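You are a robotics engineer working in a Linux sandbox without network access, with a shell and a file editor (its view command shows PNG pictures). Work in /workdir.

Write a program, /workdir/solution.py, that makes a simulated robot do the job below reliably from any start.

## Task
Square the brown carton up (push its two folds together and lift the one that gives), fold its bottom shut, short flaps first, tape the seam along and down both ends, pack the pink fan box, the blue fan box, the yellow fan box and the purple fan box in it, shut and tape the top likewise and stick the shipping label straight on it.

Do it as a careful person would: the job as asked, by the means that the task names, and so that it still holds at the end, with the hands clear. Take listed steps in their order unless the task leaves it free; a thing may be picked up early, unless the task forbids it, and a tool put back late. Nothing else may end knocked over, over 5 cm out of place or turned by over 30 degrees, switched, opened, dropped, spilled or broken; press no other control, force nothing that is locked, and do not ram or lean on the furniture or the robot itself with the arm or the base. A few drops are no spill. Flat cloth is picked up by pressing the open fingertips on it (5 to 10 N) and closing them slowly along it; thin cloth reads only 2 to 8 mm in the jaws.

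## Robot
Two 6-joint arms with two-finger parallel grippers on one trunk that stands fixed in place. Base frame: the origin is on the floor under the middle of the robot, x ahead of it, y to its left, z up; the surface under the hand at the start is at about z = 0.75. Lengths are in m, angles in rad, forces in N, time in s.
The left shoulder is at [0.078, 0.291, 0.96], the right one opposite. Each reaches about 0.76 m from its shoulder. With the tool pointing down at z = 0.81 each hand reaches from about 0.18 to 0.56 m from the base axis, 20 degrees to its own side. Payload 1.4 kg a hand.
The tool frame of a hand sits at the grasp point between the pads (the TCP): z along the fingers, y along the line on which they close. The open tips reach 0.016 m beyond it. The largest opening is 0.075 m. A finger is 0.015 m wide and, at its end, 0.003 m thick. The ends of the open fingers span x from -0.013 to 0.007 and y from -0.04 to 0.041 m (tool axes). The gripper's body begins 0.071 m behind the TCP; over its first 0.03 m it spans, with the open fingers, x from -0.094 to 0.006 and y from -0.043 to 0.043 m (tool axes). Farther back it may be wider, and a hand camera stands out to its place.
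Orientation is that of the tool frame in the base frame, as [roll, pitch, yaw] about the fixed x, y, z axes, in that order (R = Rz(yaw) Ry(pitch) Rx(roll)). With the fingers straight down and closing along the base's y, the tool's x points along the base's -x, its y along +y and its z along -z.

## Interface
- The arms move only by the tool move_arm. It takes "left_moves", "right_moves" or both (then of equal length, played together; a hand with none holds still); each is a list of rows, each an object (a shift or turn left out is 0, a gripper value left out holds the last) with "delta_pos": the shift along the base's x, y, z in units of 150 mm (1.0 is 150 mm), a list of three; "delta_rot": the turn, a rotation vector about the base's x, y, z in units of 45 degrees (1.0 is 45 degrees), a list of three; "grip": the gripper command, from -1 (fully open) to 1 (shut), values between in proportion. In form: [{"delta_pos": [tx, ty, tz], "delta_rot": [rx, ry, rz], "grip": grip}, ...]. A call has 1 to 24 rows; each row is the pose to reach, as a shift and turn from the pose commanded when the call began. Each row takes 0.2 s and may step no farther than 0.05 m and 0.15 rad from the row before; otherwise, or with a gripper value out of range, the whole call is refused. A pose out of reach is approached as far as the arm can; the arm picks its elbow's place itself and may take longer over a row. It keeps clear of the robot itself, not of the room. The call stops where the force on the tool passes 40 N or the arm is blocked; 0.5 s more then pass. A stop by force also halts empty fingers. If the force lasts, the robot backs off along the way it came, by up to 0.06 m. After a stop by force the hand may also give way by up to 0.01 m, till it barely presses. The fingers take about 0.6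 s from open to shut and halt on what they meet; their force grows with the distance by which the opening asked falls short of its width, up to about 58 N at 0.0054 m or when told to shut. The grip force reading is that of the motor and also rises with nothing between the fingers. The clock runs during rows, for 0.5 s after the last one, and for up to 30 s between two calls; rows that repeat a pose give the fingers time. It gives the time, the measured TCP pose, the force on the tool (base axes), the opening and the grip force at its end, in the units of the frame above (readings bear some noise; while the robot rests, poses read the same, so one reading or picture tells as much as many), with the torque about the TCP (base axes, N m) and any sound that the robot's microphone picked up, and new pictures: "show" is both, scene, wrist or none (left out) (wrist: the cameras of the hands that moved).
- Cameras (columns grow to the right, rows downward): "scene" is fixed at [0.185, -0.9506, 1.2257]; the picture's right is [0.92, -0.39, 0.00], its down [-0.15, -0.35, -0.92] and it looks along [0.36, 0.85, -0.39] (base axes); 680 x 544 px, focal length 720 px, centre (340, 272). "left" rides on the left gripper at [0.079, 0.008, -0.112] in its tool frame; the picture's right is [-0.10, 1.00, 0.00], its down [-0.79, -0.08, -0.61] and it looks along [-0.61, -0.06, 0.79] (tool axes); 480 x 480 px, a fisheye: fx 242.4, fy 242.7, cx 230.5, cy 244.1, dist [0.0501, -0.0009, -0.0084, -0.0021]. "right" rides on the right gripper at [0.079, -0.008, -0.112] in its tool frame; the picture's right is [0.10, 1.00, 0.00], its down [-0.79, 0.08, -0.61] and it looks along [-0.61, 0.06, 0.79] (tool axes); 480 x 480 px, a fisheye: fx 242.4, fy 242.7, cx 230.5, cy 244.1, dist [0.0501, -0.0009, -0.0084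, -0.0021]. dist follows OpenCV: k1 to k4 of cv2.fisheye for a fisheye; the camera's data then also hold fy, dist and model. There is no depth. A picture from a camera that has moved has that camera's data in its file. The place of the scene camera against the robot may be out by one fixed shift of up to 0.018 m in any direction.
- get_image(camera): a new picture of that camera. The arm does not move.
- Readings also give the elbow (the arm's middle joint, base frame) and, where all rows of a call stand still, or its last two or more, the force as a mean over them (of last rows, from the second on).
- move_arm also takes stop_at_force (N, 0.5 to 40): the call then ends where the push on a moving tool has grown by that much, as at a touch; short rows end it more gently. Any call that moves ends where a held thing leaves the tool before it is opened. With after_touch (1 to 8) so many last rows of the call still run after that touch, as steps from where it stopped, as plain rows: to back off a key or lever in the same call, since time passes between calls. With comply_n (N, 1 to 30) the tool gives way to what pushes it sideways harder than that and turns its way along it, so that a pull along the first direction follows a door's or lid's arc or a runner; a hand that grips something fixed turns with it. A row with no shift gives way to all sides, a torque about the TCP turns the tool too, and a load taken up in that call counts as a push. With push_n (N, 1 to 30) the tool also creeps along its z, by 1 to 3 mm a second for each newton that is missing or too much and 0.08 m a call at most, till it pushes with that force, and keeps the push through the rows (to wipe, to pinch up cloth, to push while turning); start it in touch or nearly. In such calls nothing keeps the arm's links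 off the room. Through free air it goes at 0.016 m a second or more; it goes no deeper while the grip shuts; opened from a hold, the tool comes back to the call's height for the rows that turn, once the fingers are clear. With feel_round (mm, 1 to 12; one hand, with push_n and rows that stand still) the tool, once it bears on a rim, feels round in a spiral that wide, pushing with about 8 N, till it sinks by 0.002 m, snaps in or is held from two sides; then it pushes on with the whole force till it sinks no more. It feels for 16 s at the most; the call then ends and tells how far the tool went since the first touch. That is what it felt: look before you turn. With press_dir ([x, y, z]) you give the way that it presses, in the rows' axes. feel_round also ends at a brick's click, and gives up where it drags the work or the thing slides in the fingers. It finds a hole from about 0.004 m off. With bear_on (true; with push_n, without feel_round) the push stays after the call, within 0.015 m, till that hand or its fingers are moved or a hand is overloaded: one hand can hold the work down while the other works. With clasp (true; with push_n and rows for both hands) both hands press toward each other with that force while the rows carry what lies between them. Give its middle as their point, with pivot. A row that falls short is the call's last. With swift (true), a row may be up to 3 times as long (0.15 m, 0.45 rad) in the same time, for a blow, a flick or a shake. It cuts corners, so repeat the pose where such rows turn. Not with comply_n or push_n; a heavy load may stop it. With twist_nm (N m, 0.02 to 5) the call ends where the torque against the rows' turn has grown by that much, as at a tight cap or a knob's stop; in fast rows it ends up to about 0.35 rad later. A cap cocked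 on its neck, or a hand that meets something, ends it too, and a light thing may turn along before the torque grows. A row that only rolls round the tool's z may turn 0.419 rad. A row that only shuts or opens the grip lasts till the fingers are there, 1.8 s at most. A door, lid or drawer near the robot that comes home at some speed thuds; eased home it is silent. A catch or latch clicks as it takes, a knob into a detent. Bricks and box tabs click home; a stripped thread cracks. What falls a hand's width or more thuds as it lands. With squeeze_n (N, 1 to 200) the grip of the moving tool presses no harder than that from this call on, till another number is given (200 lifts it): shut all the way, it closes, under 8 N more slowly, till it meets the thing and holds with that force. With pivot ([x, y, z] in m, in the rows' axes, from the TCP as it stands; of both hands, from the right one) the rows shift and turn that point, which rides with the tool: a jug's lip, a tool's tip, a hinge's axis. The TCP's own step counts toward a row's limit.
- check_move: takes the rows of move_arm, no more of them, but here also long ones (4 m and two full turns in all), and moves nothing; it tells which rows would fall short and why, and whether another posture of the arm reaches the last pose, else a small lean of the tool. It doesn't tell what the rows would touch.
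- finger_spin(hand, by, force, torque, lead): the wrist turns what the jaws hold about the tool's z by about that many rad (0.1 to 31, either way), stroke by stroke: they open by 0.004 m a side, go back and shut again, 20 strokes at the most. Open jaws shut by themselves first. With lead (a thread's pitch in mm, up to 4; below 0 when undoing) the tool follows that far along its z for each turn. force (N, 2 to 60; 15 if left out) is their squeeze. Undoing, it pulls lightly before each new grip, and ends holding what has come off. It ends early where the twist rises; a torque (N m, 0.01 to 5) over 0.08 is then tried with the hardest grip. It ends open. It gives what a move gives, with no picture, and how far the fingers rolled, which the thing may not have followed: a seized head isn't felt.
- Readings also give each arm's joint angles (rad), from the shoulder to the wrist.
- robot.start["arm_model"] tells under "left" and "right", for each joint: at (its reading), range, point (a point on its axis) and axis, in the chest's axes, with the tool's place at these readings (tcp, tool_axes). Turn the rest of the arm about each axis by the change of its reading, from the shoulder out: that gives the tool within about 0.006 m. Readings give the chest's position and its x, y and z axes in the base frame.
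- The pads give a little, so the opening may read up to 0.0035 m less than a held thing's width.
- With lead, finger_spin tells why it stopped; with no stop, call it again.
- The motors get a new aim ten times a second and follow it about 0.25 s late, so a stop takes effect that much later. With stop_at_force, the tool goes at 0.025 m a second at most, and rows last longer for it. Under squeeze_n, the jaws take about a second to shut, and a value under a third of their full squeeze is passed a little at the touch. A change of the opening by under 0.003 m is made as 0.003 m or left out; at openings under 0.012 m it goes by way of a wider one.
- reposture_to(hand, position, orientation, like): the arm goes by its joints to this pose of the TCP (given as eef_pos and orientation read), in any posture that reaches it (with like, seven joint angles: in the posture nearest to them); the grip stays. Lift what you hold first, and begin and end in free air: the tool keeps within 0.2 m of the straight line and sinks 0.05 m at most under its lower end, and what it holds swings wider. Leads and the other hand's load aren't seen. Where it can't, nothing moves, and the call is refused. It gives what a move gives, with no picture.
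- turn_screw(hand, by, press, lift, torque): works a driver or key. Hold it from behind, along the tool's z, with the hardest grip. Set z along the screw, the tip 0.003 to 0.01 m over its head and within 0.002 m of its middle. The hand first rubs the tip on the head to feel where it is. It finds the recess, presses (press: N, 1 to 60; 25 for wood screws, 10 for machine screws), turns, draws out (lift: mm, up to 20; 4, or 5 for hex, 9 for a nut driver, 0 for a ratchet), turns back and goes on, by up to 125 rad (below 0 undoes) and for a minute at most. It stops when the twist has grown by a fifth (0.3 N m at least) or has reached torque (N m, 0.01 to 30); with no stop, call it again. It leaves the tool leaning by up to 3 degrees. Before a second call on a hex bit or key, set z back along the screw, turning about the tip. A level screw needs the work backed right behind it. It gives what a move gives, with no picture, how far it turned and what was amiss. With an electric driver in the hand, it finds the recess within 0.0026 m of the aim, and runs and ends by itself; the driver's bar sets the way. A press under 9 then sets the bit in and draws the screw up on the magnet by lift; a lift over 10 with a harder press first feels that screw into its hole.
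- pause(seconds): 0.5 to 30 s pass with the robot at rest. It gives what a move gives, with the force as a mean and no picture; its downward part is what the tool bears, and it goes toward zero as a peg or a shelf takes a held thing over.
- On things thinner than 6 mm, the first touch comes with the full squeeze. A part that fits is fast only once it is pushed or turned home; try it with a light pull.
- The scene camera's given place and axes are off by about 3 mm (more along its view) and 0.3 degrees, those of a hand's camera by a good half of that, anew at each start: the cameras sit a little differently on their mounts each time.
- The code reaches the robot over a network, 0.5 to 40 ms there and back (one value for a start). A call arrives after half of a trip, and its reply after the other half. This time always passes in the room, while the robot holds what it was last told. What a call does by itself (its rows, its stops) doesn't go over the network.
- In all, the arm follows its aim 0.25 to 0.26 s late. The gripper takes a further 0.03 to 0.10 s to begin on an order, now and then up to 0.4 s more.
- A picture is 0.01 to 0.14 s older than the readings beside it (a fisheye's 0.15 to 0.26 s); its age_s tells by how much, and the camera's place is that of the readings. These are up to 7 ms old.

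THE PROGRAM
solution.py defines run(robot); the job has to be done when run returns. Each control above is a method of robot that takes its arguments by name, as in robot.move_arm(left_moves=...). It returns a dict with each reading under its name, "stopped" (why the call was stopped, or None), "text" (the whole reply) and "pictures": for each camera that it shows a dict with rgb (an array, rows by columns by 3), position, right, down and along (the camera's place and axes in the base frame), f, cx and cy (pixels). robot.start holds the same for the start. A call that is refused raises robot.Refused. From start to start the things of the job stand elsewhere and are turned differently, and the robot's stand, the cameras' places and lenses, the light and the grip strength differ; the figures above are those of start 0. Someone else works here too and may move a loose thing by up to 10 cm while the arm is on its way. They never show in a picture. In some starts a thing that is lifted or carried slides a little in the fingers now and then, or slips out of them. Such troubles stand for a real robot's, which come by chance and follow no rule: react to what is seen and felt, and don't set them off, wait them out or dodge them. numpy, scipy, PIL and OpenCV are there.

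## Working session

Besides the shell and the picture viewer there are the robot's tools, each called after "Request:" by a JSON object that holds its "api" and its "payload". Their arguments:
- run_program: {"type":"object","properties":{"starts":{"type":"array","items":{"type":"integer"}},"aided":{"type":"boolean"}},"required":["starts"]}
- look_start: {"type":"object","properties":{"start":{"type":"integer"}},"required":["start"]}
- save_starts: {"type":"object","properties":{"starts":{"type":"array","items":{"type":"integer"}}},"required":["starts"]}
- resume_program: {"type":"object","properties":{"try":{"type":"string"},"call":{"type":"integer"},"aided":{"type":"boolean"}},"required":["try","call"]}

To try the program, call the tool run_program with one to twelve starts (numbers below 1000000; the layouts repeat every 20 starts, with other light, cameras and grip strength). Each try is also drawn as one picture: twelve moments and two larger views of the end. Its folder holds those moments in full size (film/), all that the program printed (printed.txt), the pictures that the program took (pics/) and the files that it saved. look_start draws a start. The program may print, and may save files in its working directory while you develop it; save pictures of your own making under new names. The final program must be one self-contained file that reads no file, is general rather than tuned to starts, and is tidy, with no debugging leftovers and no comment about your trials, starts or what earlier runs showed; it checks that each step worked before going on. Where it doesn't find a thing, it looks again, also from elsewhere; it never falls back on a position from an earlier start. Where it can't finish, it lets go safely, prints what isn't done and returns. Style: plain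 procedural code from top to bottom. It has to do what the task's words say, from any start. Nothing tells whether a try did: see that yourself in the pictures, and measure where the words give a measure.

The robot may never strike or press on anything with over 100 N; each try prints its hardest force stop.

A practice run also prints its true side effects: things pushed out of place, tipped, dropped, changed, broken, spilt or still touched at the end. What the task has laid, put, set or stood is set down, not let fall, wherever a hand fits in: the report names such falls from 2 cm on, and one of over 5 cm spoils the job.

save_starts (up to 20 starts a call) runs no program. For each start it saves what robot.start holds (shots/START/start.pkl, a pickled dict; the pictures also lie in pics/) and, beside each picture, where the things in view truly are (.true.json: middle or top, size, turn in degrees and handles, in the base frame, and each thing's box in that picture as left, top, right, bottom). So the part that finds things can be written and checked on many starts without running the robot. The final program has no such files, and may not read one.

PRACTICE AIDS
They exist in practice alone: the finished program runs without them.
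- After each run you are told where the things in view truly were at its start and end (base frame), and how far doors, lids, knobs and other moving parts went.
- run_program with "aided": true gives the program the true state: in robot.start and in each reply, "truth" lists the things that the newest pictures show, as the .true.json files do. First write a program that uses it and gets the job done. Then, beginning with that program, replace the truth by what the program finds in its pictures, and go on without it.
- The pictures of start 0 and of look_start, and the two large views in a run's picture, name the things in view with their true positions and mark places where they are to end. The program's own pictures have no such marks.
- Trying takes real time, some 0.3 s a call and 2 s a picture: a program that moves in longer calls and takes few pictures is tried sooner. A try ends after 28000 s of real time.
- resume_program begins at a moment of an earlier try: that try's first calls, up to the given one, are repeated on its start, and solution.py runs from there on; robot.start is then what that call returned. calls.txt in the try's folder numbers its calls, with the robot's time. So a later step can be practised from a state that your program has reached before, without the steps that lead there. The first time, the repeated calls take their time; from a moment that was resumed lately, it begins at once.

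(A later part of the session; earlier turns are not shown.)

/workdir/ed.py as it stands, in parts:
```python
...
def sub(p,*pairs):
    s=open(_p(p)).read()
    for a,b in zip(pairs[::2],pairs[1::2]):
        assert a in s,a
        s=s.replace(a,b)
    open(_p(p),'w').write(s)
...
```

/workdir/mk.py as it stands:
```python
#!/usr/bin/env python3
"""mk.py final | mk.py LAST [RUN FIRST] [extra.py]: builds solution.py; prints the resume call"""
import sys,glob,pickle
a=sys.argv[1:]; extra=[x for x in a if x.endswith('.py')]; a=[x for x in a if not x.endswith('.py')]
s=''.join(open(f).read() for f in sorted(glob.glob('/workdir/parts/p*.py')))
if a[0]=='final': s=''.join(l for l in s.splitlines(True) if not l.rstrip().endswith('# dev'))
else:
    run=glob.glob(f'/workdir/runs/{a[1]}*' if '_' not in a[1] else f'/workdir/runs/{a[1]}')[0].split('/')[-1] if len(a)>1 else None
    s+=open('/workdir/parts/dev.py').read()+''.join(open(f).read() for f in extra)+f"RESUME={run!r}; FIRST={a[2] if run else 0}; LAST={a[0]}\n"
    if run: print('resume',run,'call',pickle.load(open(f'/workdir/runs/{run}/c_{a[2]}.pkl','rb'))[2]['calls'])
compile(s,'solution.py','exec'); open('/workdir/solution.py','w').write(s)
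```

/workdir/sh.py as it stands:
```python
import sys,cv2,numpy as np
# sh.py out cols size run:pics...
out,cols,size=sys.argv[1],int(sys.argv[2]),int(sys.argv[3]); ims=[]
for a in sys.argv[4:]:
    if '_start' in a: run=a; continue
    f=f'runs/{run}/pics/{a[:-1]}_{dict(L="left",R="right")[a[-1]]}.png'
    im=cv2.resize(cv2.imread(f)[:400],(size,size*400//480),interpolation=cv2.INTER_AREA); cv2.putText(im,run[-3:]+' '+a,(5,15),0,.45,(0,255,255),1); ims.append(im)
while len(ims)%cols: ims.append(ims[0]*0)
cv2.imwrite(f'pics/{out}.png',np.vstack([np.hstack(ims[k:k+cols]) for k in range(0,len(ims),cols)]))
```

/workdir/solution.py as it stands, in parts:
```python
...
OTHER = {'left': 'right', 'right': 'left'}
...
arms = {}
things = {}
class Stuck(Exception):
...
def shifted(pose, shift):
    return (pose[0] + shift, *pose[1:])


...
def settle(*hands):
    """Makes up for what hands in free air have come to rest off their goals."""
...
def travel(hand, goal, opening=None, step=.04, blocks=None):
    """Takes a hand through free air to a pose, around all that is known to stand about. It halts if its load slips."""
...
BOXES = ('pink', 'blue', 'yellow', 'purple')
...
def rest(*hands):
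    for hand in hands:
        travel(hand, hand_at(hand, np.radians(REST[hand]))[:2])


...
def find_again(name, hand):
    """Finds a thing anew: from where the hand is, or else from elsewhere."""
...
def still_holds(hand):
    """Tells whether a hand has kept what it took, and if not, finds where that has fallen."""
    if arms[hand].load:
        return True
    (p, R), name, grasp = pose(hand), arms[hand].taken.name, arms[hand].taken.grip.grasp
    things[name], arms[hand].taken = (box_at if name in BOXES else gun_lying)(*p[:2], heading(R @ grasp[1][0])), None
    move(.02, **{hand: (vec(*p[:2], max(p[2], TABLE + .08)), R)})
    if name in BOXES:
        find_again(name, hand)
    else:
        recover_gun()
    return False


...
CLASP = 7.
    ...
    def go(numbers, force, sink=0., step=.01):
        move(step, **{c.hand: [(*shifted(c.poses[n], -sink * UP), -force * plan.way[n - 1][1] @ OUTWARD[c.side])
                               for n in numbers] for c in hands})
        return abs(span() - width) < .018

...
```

View /workdir/pics/a.png

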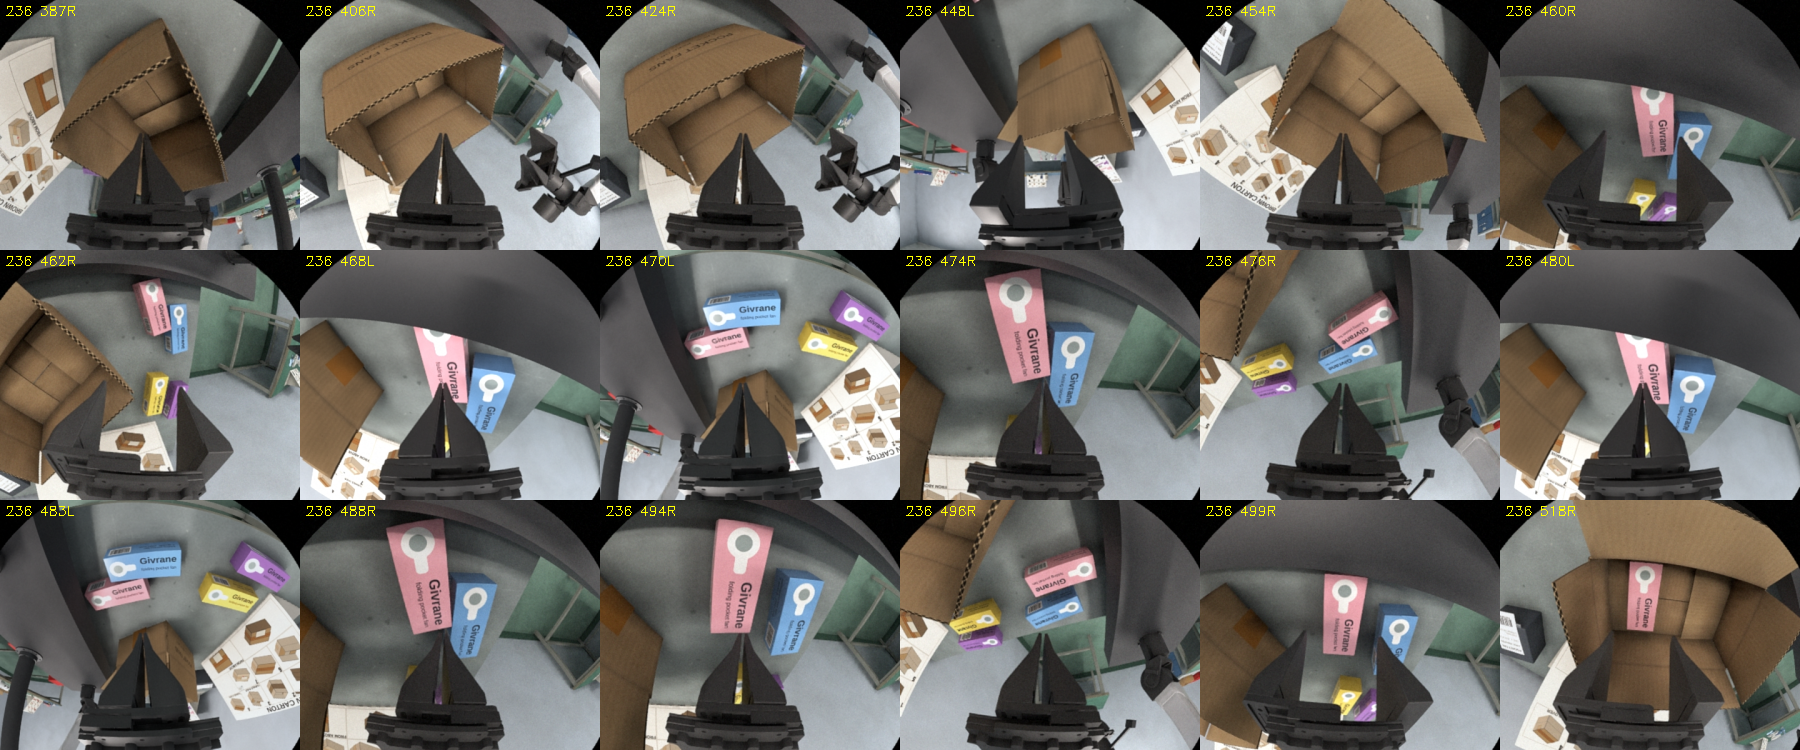

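```bash
cd /workdir; grep -n "^def " parts/p9*.py | tr '\n' ' '; sed -n '/^def drag/,/^def pack_boxes/p' parts/p9*.py | head -110; sed -n '/^def find_again/,/^def find_loose/p' parts/p4*.py; for s in 234 235 237 240 241 242; do echo -n "$s: "; ls runs/080_start$s/pics | grep png | sort -n | sed 's/.png//;s/_left/L/;s/_right/R/' | awk '$0+0>425 && $0+0<660' | tr '\n' ' '; echo; done
```

```text
10:def box_load(lean, turn): 17:def box_spots(blocks, rate=lambda box: .012): 29:def box_grasps(box, blocks): 33:def moving_options(name, spots, later=()): 47:def dragging_options(name): 61:def drag(choice): 77:def move_box(choice): 82:def shift_box(name, spots): 96:def splay_near_flap(): 121:def packing_grips(name, box): 125:def box_inside(y, z): 131:def inside(y, z): 136:def in_carton(box): 140:def stow(name, first, last, floor): 157:def pack(name, berth): 175:def close_up_row(): 183:def pack_boxes(): 191:def carton_at_work(place): 195:def clear_boxes(): 217:def make_room(): 235:def ready_table(): def dragging_options(name):
    """Fingertips on a box's top that draw it to where it can be gripped, or else toward the free room on the left."""
    box, blocks = things[name], obstacles(name)
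    for swerve, length in product((0, -25, 25, -50, 50, -90, 90, -135, 135, 180), (.08, .04)):
        pull = length * Rz(heading(vec(.28, .23, 0) - box.at) + swerve)[:, 0]
        tip = box.at + BOX[2] / 2 * UP - box.R[:, 1] * (box.R[:, 1] @ unit(pull)) * .008
        free = min(room_for(box_at(*box.place + pull * share), blocks) for share in (.5, 1))
        if free > 0 and (abs(swerve) < 90 or any(grasp.room > .008 for grasp in box_grasps(box_at(*box.place + pull), blocks))):
            for hand in HANDS:
                for choice in strokes(hand, (tip, tip + pull), (15, 30, 38), blocks, name=name, way=unit(pull)):
                    choice.room, choice.bonus = min(choice.room, free), length * cos(swerve) / 4
                    yield choice


def drag(choice):
    name, hand, (above, start, end, off) = choice.name, choice.hand, choice.poses
    before = things[name]
    rest(OTHER[hand])
    travel(hand, above, opening=.002)
    settle(hand)
    if np.linalg.norm(find_again(name, hand).at - before.at) < .01:
        force = 2.5 * choice.way - 5 * UP
        for goal in (start, (*start, -5 * UP), (*start, force), (*end, force)):
            move(.006, **{hand: goal})
        say('drag', name, I(choice.room, 1000), I(end[0] - start[0], 1000), I(pose(hand)[0] - end[0], 1000))  # dev
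        things[name] = box_at(*before.place + (pose(hand)[0] - start[0]) * [1, 1, 0])
        move(.015, **{hand: [pose(hand), off]})
        find_again(name, hand)


def move_box(choice):
    rest(OTHER[choice.hand])
    relocate(choice.name, choice)


def shift_box(name, spots):
    """Takes a box to one of these spots. If it cannot be gripped, it is drawn nearer or a neighbour makes way."""
    options = moving_options(name, spots)
    drags = [] if options else ranked(dragging_options(name))
    if drags:
        drag(drags[0])
    else:
        zone = [block(things[name].at, things[name].R, BOX + .16)]
        for other in () if options else BOXES[BOXES.index(name) + 1:]:
            if gap_of(things[other].blocks, zone) < 0:
                options += moving_options(other, box_spots(obstacles(other) + zone))
        move_box(best_of(options, 'reach the %s box' % name))


def splay_near_flap():
    """Bends the near flap out of the way of the hand's camera, while the left hand holds the carton by the far flap."""
    carton, blocks = things['carton'], obstacles('carton')
    centre, axes, _ = carton.plates[4 + 2 * FAR]
    pinches = []
    for along, pitch in product((.02, .04, .06), (-25, -35, -45)):
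        at = centre + axes[:, 1] * along, axes @ Rx(pitch) @ Rz(-90) @ DOWN
        pinches.append(option('left', [shifted(at, .06 * UP)] + [at] * 8, blocks, .04, bonus=-along / 10,
                              hold=(along, pitch),  # dev
                              ))
    pulls = [folding_option('right', NEAR, -108, along, (lean, 0), (pitch, pitch), twist, blocks)
             for along, lean, pitch, twist in product((-.02, 0, .02), (8, 0), (0, -15, -30), (180, 150, 120))]
    plan = best_of(pairings(pinches, pulls), 'open the carton wide')
    reach_flaps(plan.left, plan.right)
    set_jaws(squeeze=30, left=0)
    move(.01, left=(*plan.left.poses[1], -6 * UP))
    fold(right=plan.right.poses[2:])
    leave_flaps(plan.right)
    set_flaps({NEAR: -57})
    move(.01, left=plan.left.poses[1])
    set_jaws(left=.04)
    move(.02, left=plan.left.poses[0])
    see_carton(flaps=(FAR, NEAR))


def packing_grips(name, box):
    return [grasp_option('right', box_load(5, turn), [box], obstacles(name), AROUND_BOX) for turn in (0, 180)]


def box_inside(y, z):
    """A box at y along the carton and z over its floor."""
    carton = things['carton']
    return box_at(*(carton.at + carton.R @ [-.005, y, 0])[:2], carton.angle, TABLE + .008 + BOX[2] / 2 + z)


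def inside(y, z):
    box = box_inside(y, z)
    return holding(box_load(5, 0), box.at, box.R)


def in_carton(box):
    return (abs((box.at - things['carton'].at) @ things['carton'].R) < HALF).all()


def stow(name, first, last, floor):
    """Lowers a box into the carton at one place along it, and takes it on to another, pushing its neighbours along.

    It first passes well above the edges of the bottom flaps, then backs off so that a finger fits in between.
    """
    move(.015, right=inside(first, floor + .016))
    settle('right')
    if not still_holds('right'):
        return False
    back = last + (first - last) / 4
    move(.006, right=[inside(y, floor + z) for y, z in ((last, .016), (back, .016), (back, .008), (last, .008), (last, -.003))])
    lag('in')  # dev
    release('right', box_inside(last, floor), BOX[1] + .007)
    move(.015, right=[inside(last, floor + .03), inside(first, .135)])
    return in_carton(find_again(name, 'right'))


def find_again(name, hand):
    """Finds a thing anew: from where the hand is, or else from elsewhere."""
    views, before = snap(hand), things[name]
    for _ in attempts('find the ' + name + ' box' * (name in BOXES), 5):
        thing, sure = find(name, views, [before.place])
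        keep(name, views); say('again', name, len(views), '%.2f' % thing.match, I((thing.place - before.place) * [1000, 1000, 1]))  # dev
        if sure and (len(views) > 1 or np.linalg.norm(thing.at - before.at) < .015):
            things[name] = thing
            return thing
        views += look(hand, surroundings(before), views, 65)


def find_loose_things():
234: 436L 443R 461R 466L 481L 487R 506R 512L 518L 525L 531L 535L 541L 548L 565L 571R 590R 600L 613L 621R 639R 641L 643R 645L 647R 
235: 438L 447R 467R 472L 485L 489R 509R 515L 522L 528L 534L 540L 557L 564R 580R 591L 605L 611R 632R 634L 636R 638L 640R 
237: 429R 451R 457L 469L 477R 497R 503L 518L 526R 543R 555R 561R 566L 582L 587R 606R 608L 611R 613L 615R 
240: 426R 428L 430R 436L 452L 457R 474R 480L 493L 501R 511R 513R 519R 538R 544L 550L 556L 571L 578R 594R 603L 616L 624R 644R 646L 648R 650L 652R 
241: 429L 431R 434L 436R 442R 460R 465R 485R 493R 495R 499L 512L 520R 538R 544R 560R 565R 584R 593L 608L 614R 628R 630L 632R 634L 636R 
242: 436L 438R 440L 442R 465L 467R 469L 471R 475L 489L 495R 514R 519L 534L 540R 557R 561L 575L 579R 595R 603L 610L 616L 630L 637R 654R 656L 658R 
```

```bash
cd /workdir; rm -f pics/a.png; sed -n 157,190p parts/p9*.py; sed -n 225,277p parts/p1*.py; cat ed.py; python3 sh.py a 6 300 080_start240 501R 511R 513R 080_start237 543R 555R 561R
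```

```text
def pack(name, berth):
    """Packs a box with the right hand, after it has been moved to where that hand can take it."""
    def rate(box):
        return max(choice.room for choice in packing_grips(name, box))

    for tries in attempts('pack the %s box' % name, 12):
        handy = rate(things[name]) > .003
        if in_carton(things[name]) and (tries > 6 or not handy):
            break
        if not handy:
            shift_box(name, box_spots(obstacles(name), rate))
            continue
        rest('left')
        if fetch(name, ranked(packing_grips(name, things[name]))[0], inside(berth[0], .135)) and stow(name, *berth):
            break
    del things[name]


def close_up_row():
    """Pushes the boxes on the floor together, which leaves room to crease the left flap."""
    travel('right', inside(.05, .135), opening=.002)
    move(.015, right=inside(.07, .03))
    move(.008, right=[inside(.07, 0), inside(.038, 0), inside(.06, .01)])
    move(.015, right=inside(.04, .135))


def pack_boxes():
    for name, berth in zip(BOXES, BERTHS):
        if name in things:
            pack(name, berth)
            if name == BOXES[-2]:
                close_up_row()


def press(hand, p, R, force):
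    """Leans on a spot. Where the robot takes that for a blockage and stops, it is tried again more gently."""
    for tries in attempts('press with the %s hand' % hand, 3):
        if move(.01, **{hand: (p, R, force * (1 - tries / 6))}):
            return


def recover(halted, moved):
    """A stop slackens the arms. A hand that was only holding something down presses on it again."""
    pressing = {hand: arms[hand].goal for hand in halted if hand not in moved and presses(hand)}
    wait(1)
    for hand in halted:
        resync(hand)
    for hand, goal in pressing.items():
        press(hand, *goal)


def send(goals, grip=None, show=None, **options):
    """Plays rows of (position, axes, force) for each hand. Tells whether they all ran."""
    count, batch = len(next(iter(goals.values()))), link.rows_per_call
    for first in range(0, count, batch):
        call, last = dict(options), {}
        for hand, rows in goals.items():
            p0, R0 = arms[hand].sent
            aims = [aim(hand, *row) for row in rows[first:first + batch]]
            jaw = {'grip': float(np.clip(1 - 2 * grip[hand] / WIDEST, -1, 1))} if hand in (grip or {}) else {}
            call[hand + '_moves'] = [dict(jaw, delta_pos=((p - p0) / .15).tolist(),
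                                          delta_rot=(turn_of(R @ R0.T) / (np.pi / 4)).tolist()) for p, R in aims]
            last[hand] = aims[-1], rows[first:first + batch][-1]
        if show and first + batch >= count:
            call['show'] = show
        try:
            link.reply = link.robot.move_arm(**call)
        except link.robot.Refused as refusal:
            print('A move was refused:', refusal)
            say('!! REFUSED', refusal)  # dev
            recover(list(goals), goals)
            return False
        link.heard += link.reply.get('heard') or ''
        for hand in goals:
            arms[hand].sent, arms[hand].goal = last[hand]
        short = [line for line in link.reply['text'].split('\n') if 'out of reach' in line]
        halted = [hand for hand in HANDS if link.reply['stopped'] or any(line.startswith(hand) for line in short)]
        for hand in HANDS:
            if arms[hand].load and not holds(hand, arms[hand].load):
                arms[hand].load = None
                halted.append(hand)
        if halted:
            recover(halted, goals)
            return False
    return True


import glob
def _p(p): return glob.glob('/workdir/parts/'+p.replace('.py','')+'*.py')[0]
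def sub(p,*pairs):
    s=open(_p(p)).read()
    for a,b in zip(pairs[::2],pairs[1::2]):
        assert a in s,a
        s=s.replace(a,b)
    open(_p(p),'w').write(s)
def cut(p,a,b,new):
    s=open(_p(p)).read()
    i=s.index(a); j=s.index(b,i) if b else len(s)
    open(_p(p),'w').write(s[:i]+new+s[j:])
```

View /workdir/pics/a.png

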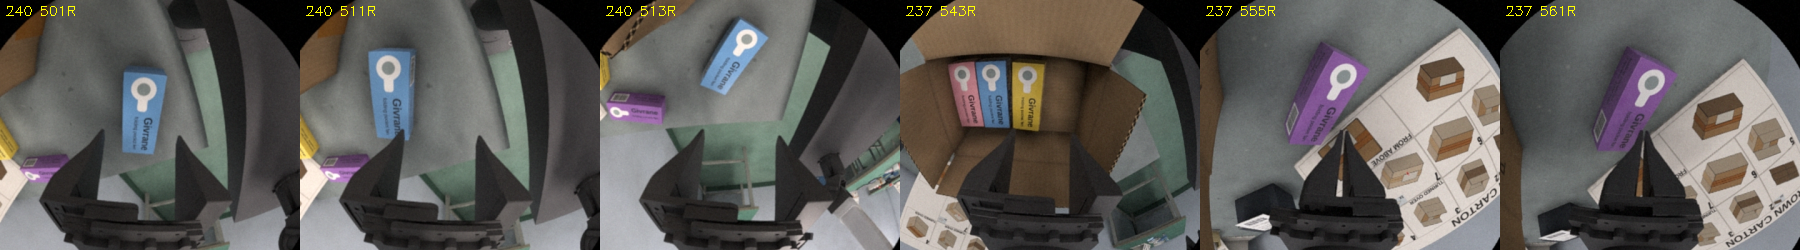

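```bash
cd /workdir; python3 - <<'E'
from ed import *
sub('p9','''    name, hand, (above, start, end, off) = choice.name, choice.hand, choice.poses
    before = things[name]
    rest(OTHER[hand])
    travel(hand, above, opening=.002)
    settle(hand)
    if np.linalg.norm(find_again(name, hand).at - before.at) < .01:
        force''','''    name, hand = choice.name, choice.hand
    before = things[name]
    rest(OTHER[hand])
    travel(hand, choice.poses[0], opening=.002)
    settle(hand)
    shift = (find_again(name, hand).at - before.at) * [1, 1, 0]
    if np.linalg.norm(shift) < .02:
        start, end, off = [shifted(at, shift) for at in choice.poses[1:]]
        force''')
sub('p4','''    things[name], arms[hand].taken = (box_at if name in BOXES else gun_lying)''','''    print('The %s hand has lost the %s.' % (hand, name + ' box' * (name in BOXES)))
    things[name], arms[hand].taken = (box_at if name in BOXES else gun_lying)''')
E
./mk.py final; diff solution.py final_080.py; grep -n -A3 "^def shifted" solution.py; grep -n "print(" solution.py; sed -n '/^def carry_carton/,/^def stand_up/p' solution.py
```

```text
1142d1141
<     print('The %s hand has lost the %s.' % (hand, name + ' box' * (name in BOXES)))
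2033c2032
<     name, hand = choice.name, choice.hand
---
>     name, hand, (above, start, end, off) = choice.name, choice.hand, choice.poses
2036c2035
<     travel(hand, choice.poses[0], opening=.002)
---
>     travel(hand, above, opening=.002)
2038,2040c2037
<     shift = (find_again(name, hand).at - before.at) * [1, 1, 0]
<     if np.linalg.norm(shift) < .02:
<         start, end, off = [shifted(at, shift) for at in choice.poses[1:]]
---
>     if np.linalg.norm(find_again(name, hand).at - before.at) < .01:
90:def shifted(pose, shift):
91-    return (pose[0] + shift, *pose[1:])
92-
93-
356:            print('A move was refused:', refusal)
1142:    print('The %s hand has lost the %s.' % (hand, name + ' box' * (name in BOXES)))
2355:        print('Trouble:', trouble)
2376:    print('Not done: ' + ', '.join(undone) if undone else 'The carton is packed, taped and labelled.')
def carry_carton(plan):
    """Clasps the carton by two walls and takes it along a way. Tells whether it stayed between the hands."""
    hands = (plan.left, plan.right)
    width = np.linalg.norm(plan.left.poses[1][0] - plan.right.poses[1][0])

    def go(numbers, force, sink=0., step=.01):
        move(step, **{c.hand: [(*shifted(c.poses[n], -sink * UP), -force * plan.way[n - 1][1] @ OUTWARD[c.side])
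                               for n in numbers] for c in hands})
        return abs(span() - width) < .018

    take_places(*hands)
    settle(*HANDS)
    go([1], .5)
    held = go([1], CLASP) and go([2], CLASP)
    if held:
        held = go(range(3, 7), CLASP, step=.02)
        go([7], CLASP * held, .002)
        update_carton(at=plan.way[-1][0], R=plan.way[-1][1])
        move(.01, **{c.hand: [pose(c.hand), c.poses[8]] for c in hands})
    else:
        move(.01, **{c.hand: c.poses[0] for c in hands})
    return held


def turn_carton(sides, roll, yaws):
    """Rolls the carton about a wall's normal onto the work place, with the first of these yaws that leaves the arms room."""
    carton, plans = things['carton'], []
    for shift, yaw, side in product(((0, 0), (0, .04), (.03, .04), (-.03, .04), (.02, .08)), yaws, sides):
        swing = wrapped(yaw + 90 * side - heading(carton.R @ OUTWARD[side]))
        plans += clasp_plans(carton, side, roll, swing, link.work[:2] + shift)
        if any(plan.room > .008 and plan.bonus > -.017 for plan in plans):
            break
    plan = best_of(plans, 'turn the carton')
    carry_carton(plan)
    at, R = plan.way[-1]
    see_carton(shears=True, others=[carton, on_table(carton, *at[:2], R @ turned(OUTWARD[plan.left.side] * np.radians(-roll)))])
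    carton = things['carton']
    if carton.R[2, 2] < -.9:
        update_carton(R=carton.R @ Rx(180), shear=180 - carton.shear, upper=carton.lower, lower=carton.upper)


def stand_up():
```

```bash
cd /workdir; python3 - <<'E'
from ed import *
sub('p6','''        held = go(range(3, 7), CLASP, step=.02)
''','''        held = go(range(3, 7), CLASP, step=.02)
        if not held:
            print('The carton has slid between the hands.')
''')
E
./mk.py final; diff solution.py final_080.py | head -5; cp solution.py final_082.py
```

```text
1142d1141
<     print('The %s hand has lost the %s.' % (hand, name + ' box' * (name in BOXES)))
1457,1458d1455
<         if not held:
<             print('The carton has slid between the hands.')
```

Request:
{"api": "run_program", "payload": {"starts": [244,245,246,247,248,249,250,251,253,254,256,260]}}

```text
start 244: the program ran to its end; ended at 1895 s after 908 calls; force stops 0; side effects: none; picture: runs/082_start244/film.png
truly, at the start (base frame, m): brown carton middle [0.428, 0.014, 0.752], turned -91.0 degrees; pink fan box middle [0.398, 0.213, 0.77], turned 1.0 degrees; brown carton inside top [0.384, 0.014, 0.838], turned -91.0 degrees; blue fan box middle [0.551, 0.2, 0.77], turned 2.0 degrees; yellow fan box middle [0.678, 0.098, 0.77], turned -98.0 degrees; purple fan box middle [0.611, 0.278, 0.77], turned 176.0 degrees; shipping label middle [0.774, -0.289, 0.825], turned -116.0 degrees; brown carton back bottom flap middle [0.332, -0.155, 0.762], turned to 0.0 degrees (shut 90.0, open 0.0); brown carton front bottom flap middle [0.334, 0.015, 0.752], turned to 0.0 degrees (shut 90.0, open 0.0); brown carton left bottom flap middle [0.339, 0.05, 0.759], turned to 0.0 degrees (shut 90.0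, open 0.0); brown carton right bottom flap middle [0.335, -0.19, 0.755], turned to -0.0 degrees (shut 90.0, open 0.0); brown carton back wall middle [0.426, -0.156, 0.762], turned to 178.0 degrees (shut 90.0, open 0.0); brown carton left wall middle [0.429, 0.049, 0.759], turned to 2.0 degrees (shut 90.0, open 0.0); brown carton right wall middle [0.425, -0.192, 0.755], turned to 2.0 degrees (shut 90.0, open 0.0); brown carton back top flap middle [0.52, -0.158, 0.762], turned to 0.0 degrees (shut 90.0, open 0.0); brown carton front top flap middle [0.522, 0.012, 0.752], turned to 0.0 degrees (shut 90.0, open 0.0)
truly, at the end (base frame, m): brown carton middle [0.368, -0.222, 0.802], turned 130.0 degrees; shipping label middle [0.461, -0.142, 0.855], turned -140.0 degrees; brown carton front top flap middle [0.401, -0.194, 0.853], turned to 90.0 degrees (shut 90.0, open 0.0); brown carton left top flap middle [0.482, -0.224, 0.849], turned to 89.8 degrees (shut 90.0, open 0.0); small pink plug middle [0.375, -0.664, 0.754], turned 0.0 degrees; red tape gun middle [0.503, -0.365, 0.779], turned 18.0 degrees; small black plug middle [0.419, -0.664, 0.754], turned 0.0 degrees; brown carton left wall middle [0.511, -0.256, 0.802], turned to 87.7 degrees (shut 90.0, open 0.0); small white plug middle [0.463, -0.664, 0.754], turned 0.0 degrees; brown carton front bottom flap middle [0.401, -0.194, 0.752], turned to 90.0 degrees (shut 90.0, open 0.0); brown carton right top flap middle [0.382, -0.102, 0.849], turned to 89.9 degrees (shut 90.0, open 0.0); brown carton back top flap middle [0.463, -0.132, 0.853], turned to 90.1 degrees (shut 90.0, open 0.0); small purple plug middle [0.507, -0.664, 0.754], turned 0.0 degrees; brown carton right wall middle [0.353, -0.07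, 0.802], turned to 87.7 degrees (shut 90.0, open 0.0); brown carton back wall middle [0.496, -0.104, 0.802], turned to 92.3 degrees (shut 90.0, open 0.0)
truly, parts that move: brown carton back bottom flap turns from 90 (shut) to 0 (open) degrees: 0 at the start, -2 to 90.4 on the way, 90 at the end; brown carton front bottom flap turns from 90 (shut) to 0 (open) degrees: 0 at the start, -2.1 to 90.3 on the way, 90 at the end; brown carton left bottom flap turns from 90 (shut) to 0 (open) degrees: 0 at the start, 0 to 147 on the way, 89.7 at the end; brown carton right bottom flap turns from 90 (shut) to 0 (open) degrees: -0 at the start, -0 to 157 on the way, 89.7 at the end; brown carton back wall turns from 90 (shut) to 0 (open) degrees: 178 at the start, 45 to 178 on the way, 92.3 at the end; brown carton left wall turns from 90 (shut) to 0 (open) degrees: 2 at the start, 2 to 135 on the way, 87.7 at the end; brown carton right wall turns from 90 (shut) to 0 (open) degrees: 2 at the start, 2 to 135 on the way, 87.7 at the end; brown carton back top flap turns from 90 (shut) to 0 (open) degrees: 0 at the start, -0.8 to 90.3 on the way, 90.1 at the end
Trouble: a flap does not follow the fingers
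The carton is packed, taped and labelled.

start 245: the program ran to its end; ended at 2280 s after 1098 calls; force stops 1, the hardest at 40 N; side effects: none; picture: runs/082_start245/film.png
truly, at the start (base frame, m): brown carton middle [0.377, -0.138, 0.752], turned -82.0 degrees; pink fan box middle [0.515, 0.05, 0.77], turned 14.0 degrees; brown carton inside top [0.333, -0.144, 0.838], turned -82.0 degrees; blue fan box middle [0.485, 0.15, 0.77], turned -15.0 degrees; yellow fan box middle [0.674, 0.089, 0.77], turned -117.0 degrees; purple fan box middle [0.676, -0.098, 0.77], turned 100.0 degrees; shipping label middle [0.782, -0.406, 0.825], turned -110.0 degrees; brown carton front bottom flap middle [0.284, -0.15, 0.752], turned to 0.0 degrees (shut 90.0, open 0.0); brown carton left bottom flap middle [0.283, -0.115, 0.759], turned to 0.0 degrees (shut 90.0, open 0.0); brown carton left wall middle [0.372, -0.103, 0.759], turned to 2.0 degrees (shut 90.0, open 0.0); brown carton back bottom flap middle [0.306, -0.319, 0.762], turned to 0.0 degrees (shut 90.0, open 0.0); brown carton back wall middle [0.399, -0.306, 0.762], turned to 178.0 degrees (shut 90.0, open 0.0); brown carton right bottom flap middle [0.315, -0.353, 0.755], turned to -0.0 degrees (shut 90.0, open 0.0); brown carton right wall middle [0.404, -0.341, 0.755], turned to 2.0 degrees (shut 90.0, open 0.0); brown carton front top flap middle [0.47, -0.125, 0.752], turned to 0.0 degrees (shut 90.0, open 0.0); brown carton left top flap middle [0.461, -0.091, 0.759], turned to 0.0 degrees (shut 90.0, open 0.0)
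truly, at the end (base frame, m): brown carton middle [0.332, -0.253, 0.802], turned 153.0 degrees; blue fan box middle [0.397, -0.195, 0.777], turned 70.0 degrees; yellow fan box middle [0.415, -0.201, 0.817], turned -102.0 degrees; purple fan box middle [0.394, -0.197, 0.857], turned -115.0 degrees; shipping label middle [0.782, -0.406, 0.825], turned -110.0 degrees; brown carton back top flap middle [0.405, -0.097, 0.896], turned to 1.5 degrees (shut 90.0, open 0.0); brown carton front top flap middle [0.319, -0.278, 0.885], turned to -41.5 degrees (shut 90.0, open 0.0); brown carton left top flap middle [0.453, -0.218, 0.883], turned to 37.7 degrees (shut 90.0, open 0.0); brown carton left wall middle [0.477, -0.23, 0.802], turned to 87.9 degrees (shut 90.0, open 0.0); red tape gun middle [0.321, -0.63, 0.779], turned 33.0 degrees; brown carton right top flap middle [0.299, -0.137, 0.848], turned to 91.9 degrees (shut 90.0, open 0.0); brown carton back wall middle [0.405, -0.096, 0.802], turned to 92.1 degrees (shut 90.0, open 0.0); brown carton front bottom flap middle [0.351, -0.215, 0.752], turned to 90.0 degrees (shut 90.0, open 0.0); brown carton right wall middle [0.26, -0.119, 0.802], turned to 87.9 degrees (shut 90.0, open 0.0); brown carton right bottom flap middle [0.299, -0.137, 0.761], turned to 97.0 degrees (shut 90.0, open 0.0); brown carton back bottom flap middle [0.385, -0.134, 0.752], turned to 90.0 degrees (shut 90.0, open 0.0)
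truly, parts that move: brown carton front bottom flap turns from 90 (shut) to 0 (open) degrees: 0 at the start, 0 to 90.4 on the way, 90 at the end; brown carton left bottom flap turns from 90 (shut) to 0 (open) degrees: 0 at the start, 0 to 144.9 on the way, 89.7 at the end; brown carton left wall turns from 90 (shut) to 0 (open) degrees: 2 at the start, 2 to 135 on the way, 87.9 at the end; brown carton back bottom flap turns from 90 (shut) to 0 (open) degrees: 0 at the start, 0 to 90.6 on the way, 90 at the end; brown carton back wall turns from 90 (shut) to 0 (open) degrees: 178 at the start, 45 to 178 on the way, 92.1 at the end; brown carton right bottom flap turns from 90 (shut) to 0 (open) degrees: -0 at the start, -0 to 167.8 on the way, 97 at the end; brown carton right wall turns from 90 (shut) to 0 (open) degrees: 2 at the start, 2 to 135 on the way, 87.9 at the end; brown carton front top flap turns from 90 (shut) to 0 (open) degrees: 0 at the start, -105.5 to 1.4 on the way, -41.5 at the end
Trouble: failed to pack the purple box
Trouble: a flap does not follow the fingers
Trouble: a flap does not follow the fingers
Trouble: a flap does not follow the fingers
Not done: shut the top, tape the top, put the tape gun back, lay the label on, smooth the label down

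start 246: the program ran to its end; ended at 1636 s after 787 calls; force stops 0; side effects: none; picture: runs/082_start246/film.png
truly, at the start (base frame, m): brown carton middle [0.337, -0.079, 0.752], turned -85.0 degrees; pink fan box middle [0.331, 0.144, 0.77], turned -5.0 degrees; brown carton inside top [0.292, -0.082, 0.838], turned -85.0 degrees; blue fan box middle [0.328, 0.228, 0.77], turned -10.0 degrees; yellow fan box middle [0.494, 0.122, 0.77], turned -5.0 degrees; purple fan box middle [0.477, 0.219, 0.77], turned -3.0 degrees; shipping label middle [0.64, -0.327, 0.825], turned -85.0 degrees; brown carton left wall middle [0.334, -0.044, 0.759], turned to 2.0 degrees (shut 90.0, open 0.0); brown carton front bottom flap middle [0.243, -0.087, 0.752], turned to 0.0 degrees (shut 90.0, open 0.0); brown carton left bottom flap middle [0.244, -0.051, 0.759], turned to 0.0 degrees (shut 90.0, open 0.0); brown carton left top flap middle [0.423, -0.036, 0.759], turned to 0.0 degrees (shut 90.0, open 0.0); brown carton back wall middle [0.351, -0.248, 0.762], turned to 178.0 degrees (shut 90.0, open 0.0); brown carton front top flap middle [0.43, -0.071, 0.752], turned to 0.0 degrees (shut 90.0, open 0.0); brown carton back bottom flap middle [0.257, -0.256, 0.762], turned to 0.0 degrees (shut 90.0, open 0.0); brown carton back top flap middle [0.444, -0.24, 0.762], turned to 0.0 degrees (shut 90.0, open 0.0); red tape gun middle [0.398, -0.455, 0.779], turned 17.0 degrees
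truly, at the end (base frame, m): brown carton middle [0.358, -0.224, 0.802], turned 132.0 degrees; brown carton inside top [0.423, -0.166, 0.758], turned 132.0 degrees; shipping label middle [0.448, -0.136, 0.855], turned -138.0 degrees; red tape gun middle [0.401, -0.456, 0.779], turned 19.0 degrees; brown carton front top flap middle [0.39, -0.195, 0.853], turned to 90.1 degrees (shut 90.0, open 0.0); brown carton left top flap middle [0.472, -0.223, 0.849], turned to 89.8 degrees (shut 90.0, open 0.0); brown carton left wall middle [0.502, -0.255, 0.802], turned to 87.7 degrees (shut 90.0, open 0.0); small pink plug middle [0.275, -0.714, 0.754], turned 0.0 degrees; small black plug middle [0.319, -0.714, 0.754], turned 0.0 degrees; small white plug middle [0.363, -0.714, 0.754], turned 0.0 degrees; brown carton front bottom flap middle [0.39, -0.195, 0.752], turned to 90.0 degrees (shut 90.0, open 0.0); small purple plug middle [0.407, -0.714, 0.754], turned 0.0 degrees; brown carton back top flap middle [0.451, -0.132, 0.853], turned to 90.1 degrees (shut 90.0, open 0.0); brown carton right top flap middle [0.37, -0.104, 0.849], turned to 90.1 degrees (shut 90.0, open 0.0); brown carton right wall middle [0.34, -0.073, 0.802], turned to 87.7 degrees (shut 90.0, open 0.0); white test fan middle [0.548, -0.71, 0.804], turned -180.0 degrees
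truly, parts that move: brown carton left wall turns from 90 (shut) to 0 (open) degrees: 2 at the start, 2 to 135 on the way, 87.7 at the end; brown carton front bottom flap turns from 90 (shut) to 0 (open) degrees: 0 at the start, -3 to 90.4 on the way, 90 at the end; brown carton left bottom flap turns from 90 (shut) to 0 (open) degrees: 0 at the start, 0 to 149.1 on the way, 89.7 at the end; brown carton left top flap turns from 90 (shut) to 0 (open) degrees: 0 at the start, 0 to 97.5 on the way, 89.8 at the end; brown carton back wall turns from 90 (shut) to 0 (open) degrees: 178 at the start, 45 to 178 on the way, 92.3 at the end; brown carton front top flap turns from 90 (shut) to 0 (open) degrees: 0 at the start, -106.8 to 90.3 on the way, 90.1 at the end; brown carton back bottom flap turns from 90 (shut) to 0 (open) degrees: 0 at the start, -2.7 to 90.6 on the way, 90 at the end; brown carton back top flap turns from 90 (shut) to 0 (open) degrees: 0 at the start, -0.5 to 90.3 on the way, 90.1 at the end
The carton is packed, taped and labelled.

start 247: the program ran to its end; ended at 1669 s after 819 calls; force stops 0; side effects: none; picture: runs/082_start247/film.png
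truly, at the start (base frame, m): brown carton middle [0.376, -0.057, 0.752], turned -81.0 degrees; pink fan box middle [0.394, 0.149, 0.77], turned 171.0 degrees; brown carton inside top [0.331, -0.064, 0.838], turned -81.0 degrees; blue fan box middle [0.352, 0.269, 0.77], turned 172.0 degrees; yellow fan box middle [0.578, 0.167, 0.77], turned -1.0 degrees; purple fan box middle [0.614, -0.008, 0.77], turned -91.0 degrees; shipping label middle [0.702, -0.299, 0.825], turned -86.0 degrees; brown carton left wall middle [0.37, -0.023, 0.759], turned to 2.0 degrees (shut 90.0, open 0.0); brown carton left bottom flap middle [0.281, -0.036, 0.759], turned to 0.0 degrees (shut 90.0, open 0.0); brown carton front bottom flap middle [0.283, -0.072, 0.752], turned to 0.0 degrees (shut 90.0, open 0.0); brown carton back bottom flap middle [0.309, -0.239, 0.762], turned to 0.0 degrees (shut 90.0, open 0.0); brown carton back wall middle [0.401, -0.225, 0.762], turned to 178.0 degrees (shut 90.0, open 0.0); brown carton left top flap middle [0.459, -0.009, 0.759], turned to 0.0 degrees (shut 90.0, open 0.0); brown carton right bottom flap middle [0.318, -0.274, 0.755], turned to -0.0 degrees (shut 90.0, open 0.0); brown carton right wall middle [0.407, -0.26, 0.755], turned to 2.0 degrees (shut 90.0, open 0.0); brown carton front top flap middle [0.468, -0.043, 0.752], turned to 0.0 degrees (shut 90.0, open 0.0)
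truly, at the end (base frame, m): brown carton middle [0.335, -0.224, 0.802], turned 129.0 degrees; brown carton inside top [0.402, -0.169, 0.758], turned 129.0 degrees; shipping label middle [0.364, -0.19, 0.855], turned -141.0 degrees; brown carton front top flap middle [0.369, -0.196, 0.853], turned to 90.2 degrees (shut 90.0, open 0.0); brown carton left top flap middle [0.449, -0.228, 0.849], turned to 89.9 degrees (shut 90.0, open 0.0); brown carton left wall middle [0.478, -0.261, 0.802], turned to 87.7 degrees (shut 90.0, open 0.0); small pink plug middle [0.325, -0.714, 0.754], turned 0.0 degrees; brown carton front bottom flap middle [0.369, -0.196, 0.752], turned to 90.0 degrees (shut 90.0, open 0.0); small black plug middle [0.369, -0.714, 0.754], turned 0.0 degrees; brown carton back top flap middle [0.432, -0.136, 0.853], turned to 90.0 degrees (shut 90.0, open 0.0); brown carton right top flap middle [0.352, -0.104, 0.849], turned to 90.2 degrees (shut 90.0, open 0.0); red tape gun middle [0.565, -0.481, 0.779], turned -11.0 degrees; small white plug middle [0.413, -0.714, 0.754], turned 0.0 degrees; small purple plug middle [0.457, -0.714, 0.754], turned 0.0 degrees; brown carton right wall middle [0.323, -0.072, 0.802], turned to 87.7 degrees (shut 90.0, open 0.0); brown carton back wall middle [0.466, -0.109, 0.802], turned to 92.3 degrees (shut 90.0, open 0.0)
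truly, parts that move: brown carton left wall turns from 90 (shut) to 0 (open) degrees: 2 at the start, 2 to 135 on the way, 87.7 at the end; brown carton left bottom flap turns from 90 (shut) to 0 (open) degrees: 0 at the start, 0 to 148.6 on the way, 89.7 at the end; brown carton front bottom flap turns from 90 (shut) to 0 (open) degrees: 0 at the start, -1.5 to 90.3 on the way, 90 at the end; brown carton back bottom flap turns from 90 (shut) to 0 (open) degrees: 0 at the start, -1.6 to 90.5 on the way, 90 at the end; brown carton back wall turns from 90 (shut) to 0 (open) degrees: 178 at the start, 45 to 178 on the way, 92.3 at the end; brown carton left top flap turns from 90 (shut) to 0 (open) degrees: 0 at the start, 0 to 97.5 on the way, 89.9 at the end; brown carton right bottom flap turns from 90 (shut) to 0 (open) degrees: -0 at the start, -0 to 165.4 on the way, 89.7 at the end; brown carton right wall turns from 90 (shut) to 0 (open) degrees: 2 at the start, 2 to 135 on the way, 87.7 at the end
The right hand has lost the pink box.
The right hand has lost the yellow box.
The carton is packed, taped and labelled.

start 248: the program ran to its end; ended at 1622 s after 804 calls; force stops 0; side effects: none; picture: runs/082_start248/film.png
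truly, at the start (base frame, m): brown carton middle [0.349, -0.012, 0.752], turned -78.0 degrees; pink fan box middle [0.429, 0.197, 0.77], turned -18.0 degrees; brown carton inside top [0.305, -0.022, 0.838], turned -78.0 degrees; blue fan box middle [0.363, 0.296, 0.77], turned -176.0 degrees; yellow fan box middle [0.627, 0.143, 0.77], turned -168.0 degrees; purple fan box middle [0.585, 0.262, 0.77], turned 5.0 degrees; shipping label middle [0.737, -0.292, 0.825], turned -122.0 degrees; brown carton front bottom flap middle [0.257, -0.032, 0.752], turned to 0.0 degrees (shut 90.0, open 0.0); brown carton left bottom flap middle [0.254, 0.003, 0.759], turned to 0.0 degrees (shut 90.0, open 0.0); brown carton left wall middle [0.342, 0.022, 0.759], turned to 2.0 degrees (shut 90.0, open 0.0); brown carton back bottom flap middle [0.293, -0.198, 0.762], turned to 0.0 degrees (shut 90.0, open 0.0); brown carton back wall middle [0.385, -0.178, 0.762], turned to 178.0 degrees (shut 90.0, open 0.0); brown carton right bottom flap middle [0.305, -0.231, 0.755], turned to -0.0 degrees (shut 90.0, open 0.0); brown carton left top flap middle [0.429, 0.041, 0.759], turned to 0.0 degrees (shut 90.0, open 0.0); brown carton front top flap middle [0.441, 0.008, 0.752], turned to 0.0 degrees (shut 90.0, open 0.0); brown carton right wall middle [0.393, -0.213, 0.755], turned to 2.0 degrees (shut 90.0, open 0.0)
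truly, at the end (base frame, m): brown carton middle [0.331, -0.228, 0.802], turned 132.0 degrees; brown carton inside top [0.396, -0.171, 0.758], turned 132.0 degrees; shipping label middle [0.36, -0.197, 0.855], turned -139.0 degrees; brown carton front top flap middle [0.363, -0.2, 0.853], turned to 90.3 degrees (shut 90.0, open 0.0); red tape gun middle [0.47, -0.471, 0.779], turned 3.0 degrees; brown carton left top flap middle [0.445, -0.228, 0.849], turned to 90.0 degrees (shut 90.0, open 0.0); small pink plug middle [0.325, -0.664, 0.754], turned 0.0 degrees; small black plug middle [0.369, -0.664, 0.754], turned 0.0 degrees; brown carton left wall middle [0.475, -0.26, 0.802], turned to 87.7 degrees (shut 90.0, open 0.0); small white plug middle [0.413, -0.664, 0.754], turned 0.0 degrees; brown carton front bottom flap middle [0.363, -0.2, 0.752], turned to 90.0 degrees (shut 90.0, open 0.0); small purple plug middle [0.457, -0.664, 0.754], turned 0.0 degrees; brown carton back top flap middle [0.424, -0.137, 0.853], turned to 90.0 degrees (shut 90.0, open 0.0); brown carton right top flap middle [0.343, -0.109, 0.849], turned to 90.2 degrees (shut 90.0, open 0.0); brown carton right wall middle [0.313, -0.077, 0.802], turned to 87.7 degrees (shut 90.0, open 0.0); brown carton back wall middle [0.457, -0.108, 0.802], turned to 92.3 degrees (shut 90.0, open 0.0)
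truly, parts that move: brown carton front bottom flap turns from 90 (shut) to 0 (open) degrees: 0 at the start, -2.7 to 90.4 on the way, 90 at the end; brown carton left bottom flap turns from 90 (shut) to 0 (open) degrees: 0 at the start, 0 to 149 on the way, 89.7 at the end; brown carton left wall turns from 90 (shut) to 0 (open) degrees: 2 at the start, 2 to 135 on the way, 87.7 at the end; brown carton back bottom flap turns from 90 (shut) to 0 (open) degrees: 0 at the start, -2.9 to 90.5 on the way, 90 at the end; brown carton back wall turns from 90 (shut) to 0 (open) degrees: 178 at the start, 45 to 178 on the way, 92.3 at the end; brown carton right bottom flap turns from 90 (shut) to 0 (open) degrees: -0 at the start, -0 to 163.4 on the way, 89.7 at the end; brown carton left top flap turns from 90 (shut) to 0 (open) degrees: 0 at the start, 0 to 97.5 on the way, 90 at the end; brown carton front top flap turns from 90 (shut) to 0 (open) degrees: 0 at the start, -109 to 90.3 on the way, 90.3 at the end
The left hand has lost the pink box.
The left hand has lost the pink box.
The carton is packed, taped and labelled.

start 249: the program ran to its end; ended at 1635 s after 776 calls; force stops 0; side effects: none; picture: runs/082_start249/film.png
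truly, at the start (base frame, m): brown carton middle [0.34, -0.085, 0.752], turned -68.0 degrees; pink fan box middle [0.429, 0.137, 0.77], turned 171.0 degrees; brown carton inside top [0.299, -0.102, 0.838], turned -68.0 degrees; blue fan box middle [0.276, 0.166, 0.77], turned -23.0 degrees; yellow fan box middle [0.56, 0.081, 0.77], turned -71.0 degrees; purple fan box middle [0.553, 0.249, 0.77], turned -45.0 degrees; shipping label middle [0.68, -0.322, 0.825], turned -119.0 degrees; brown carton left bottom flap middle [0.244, -0.086, 0.759], turned to 0.0 degrees (shut 90.0, open 0.0); brown carton left wall middle [0.327, -0.052, 0.759], turned to 2.0 degrees (shut 90.0, open 0.0); brown carton front bottom flap middle [0.253, -0.12, 0.752], turned to 0.0 degrees (shut 90.0, open 0.0); brown carton left top flap middle [0.411, -0.019, 0.759], turned to 0.0 degrees (shut 90.0, open 0.0); brown carton back bottom flap middle [0.316, -0.278, 0.762], turned to 0.0 degrees (shut 90.0, open 0.0); brown carton back wall middle [0.404, -0.243, 0.762], turned to 178.0 degrees (shut 90.0, open 0.0); brown carton front top flap middle [0.427, -0.05, 0.752], turned to 0.0 degrees (shut 90.0, open 0.0); brown carton right bottom flap middle [0.333, -0.309, 0.755], turned to -0.0 degrees (shut 90.0, open 0.0); brown carton back top flap middle [0.491, -0.208, 0.762], turned to 0.0 degrees (shut 90.0, open 0.0)
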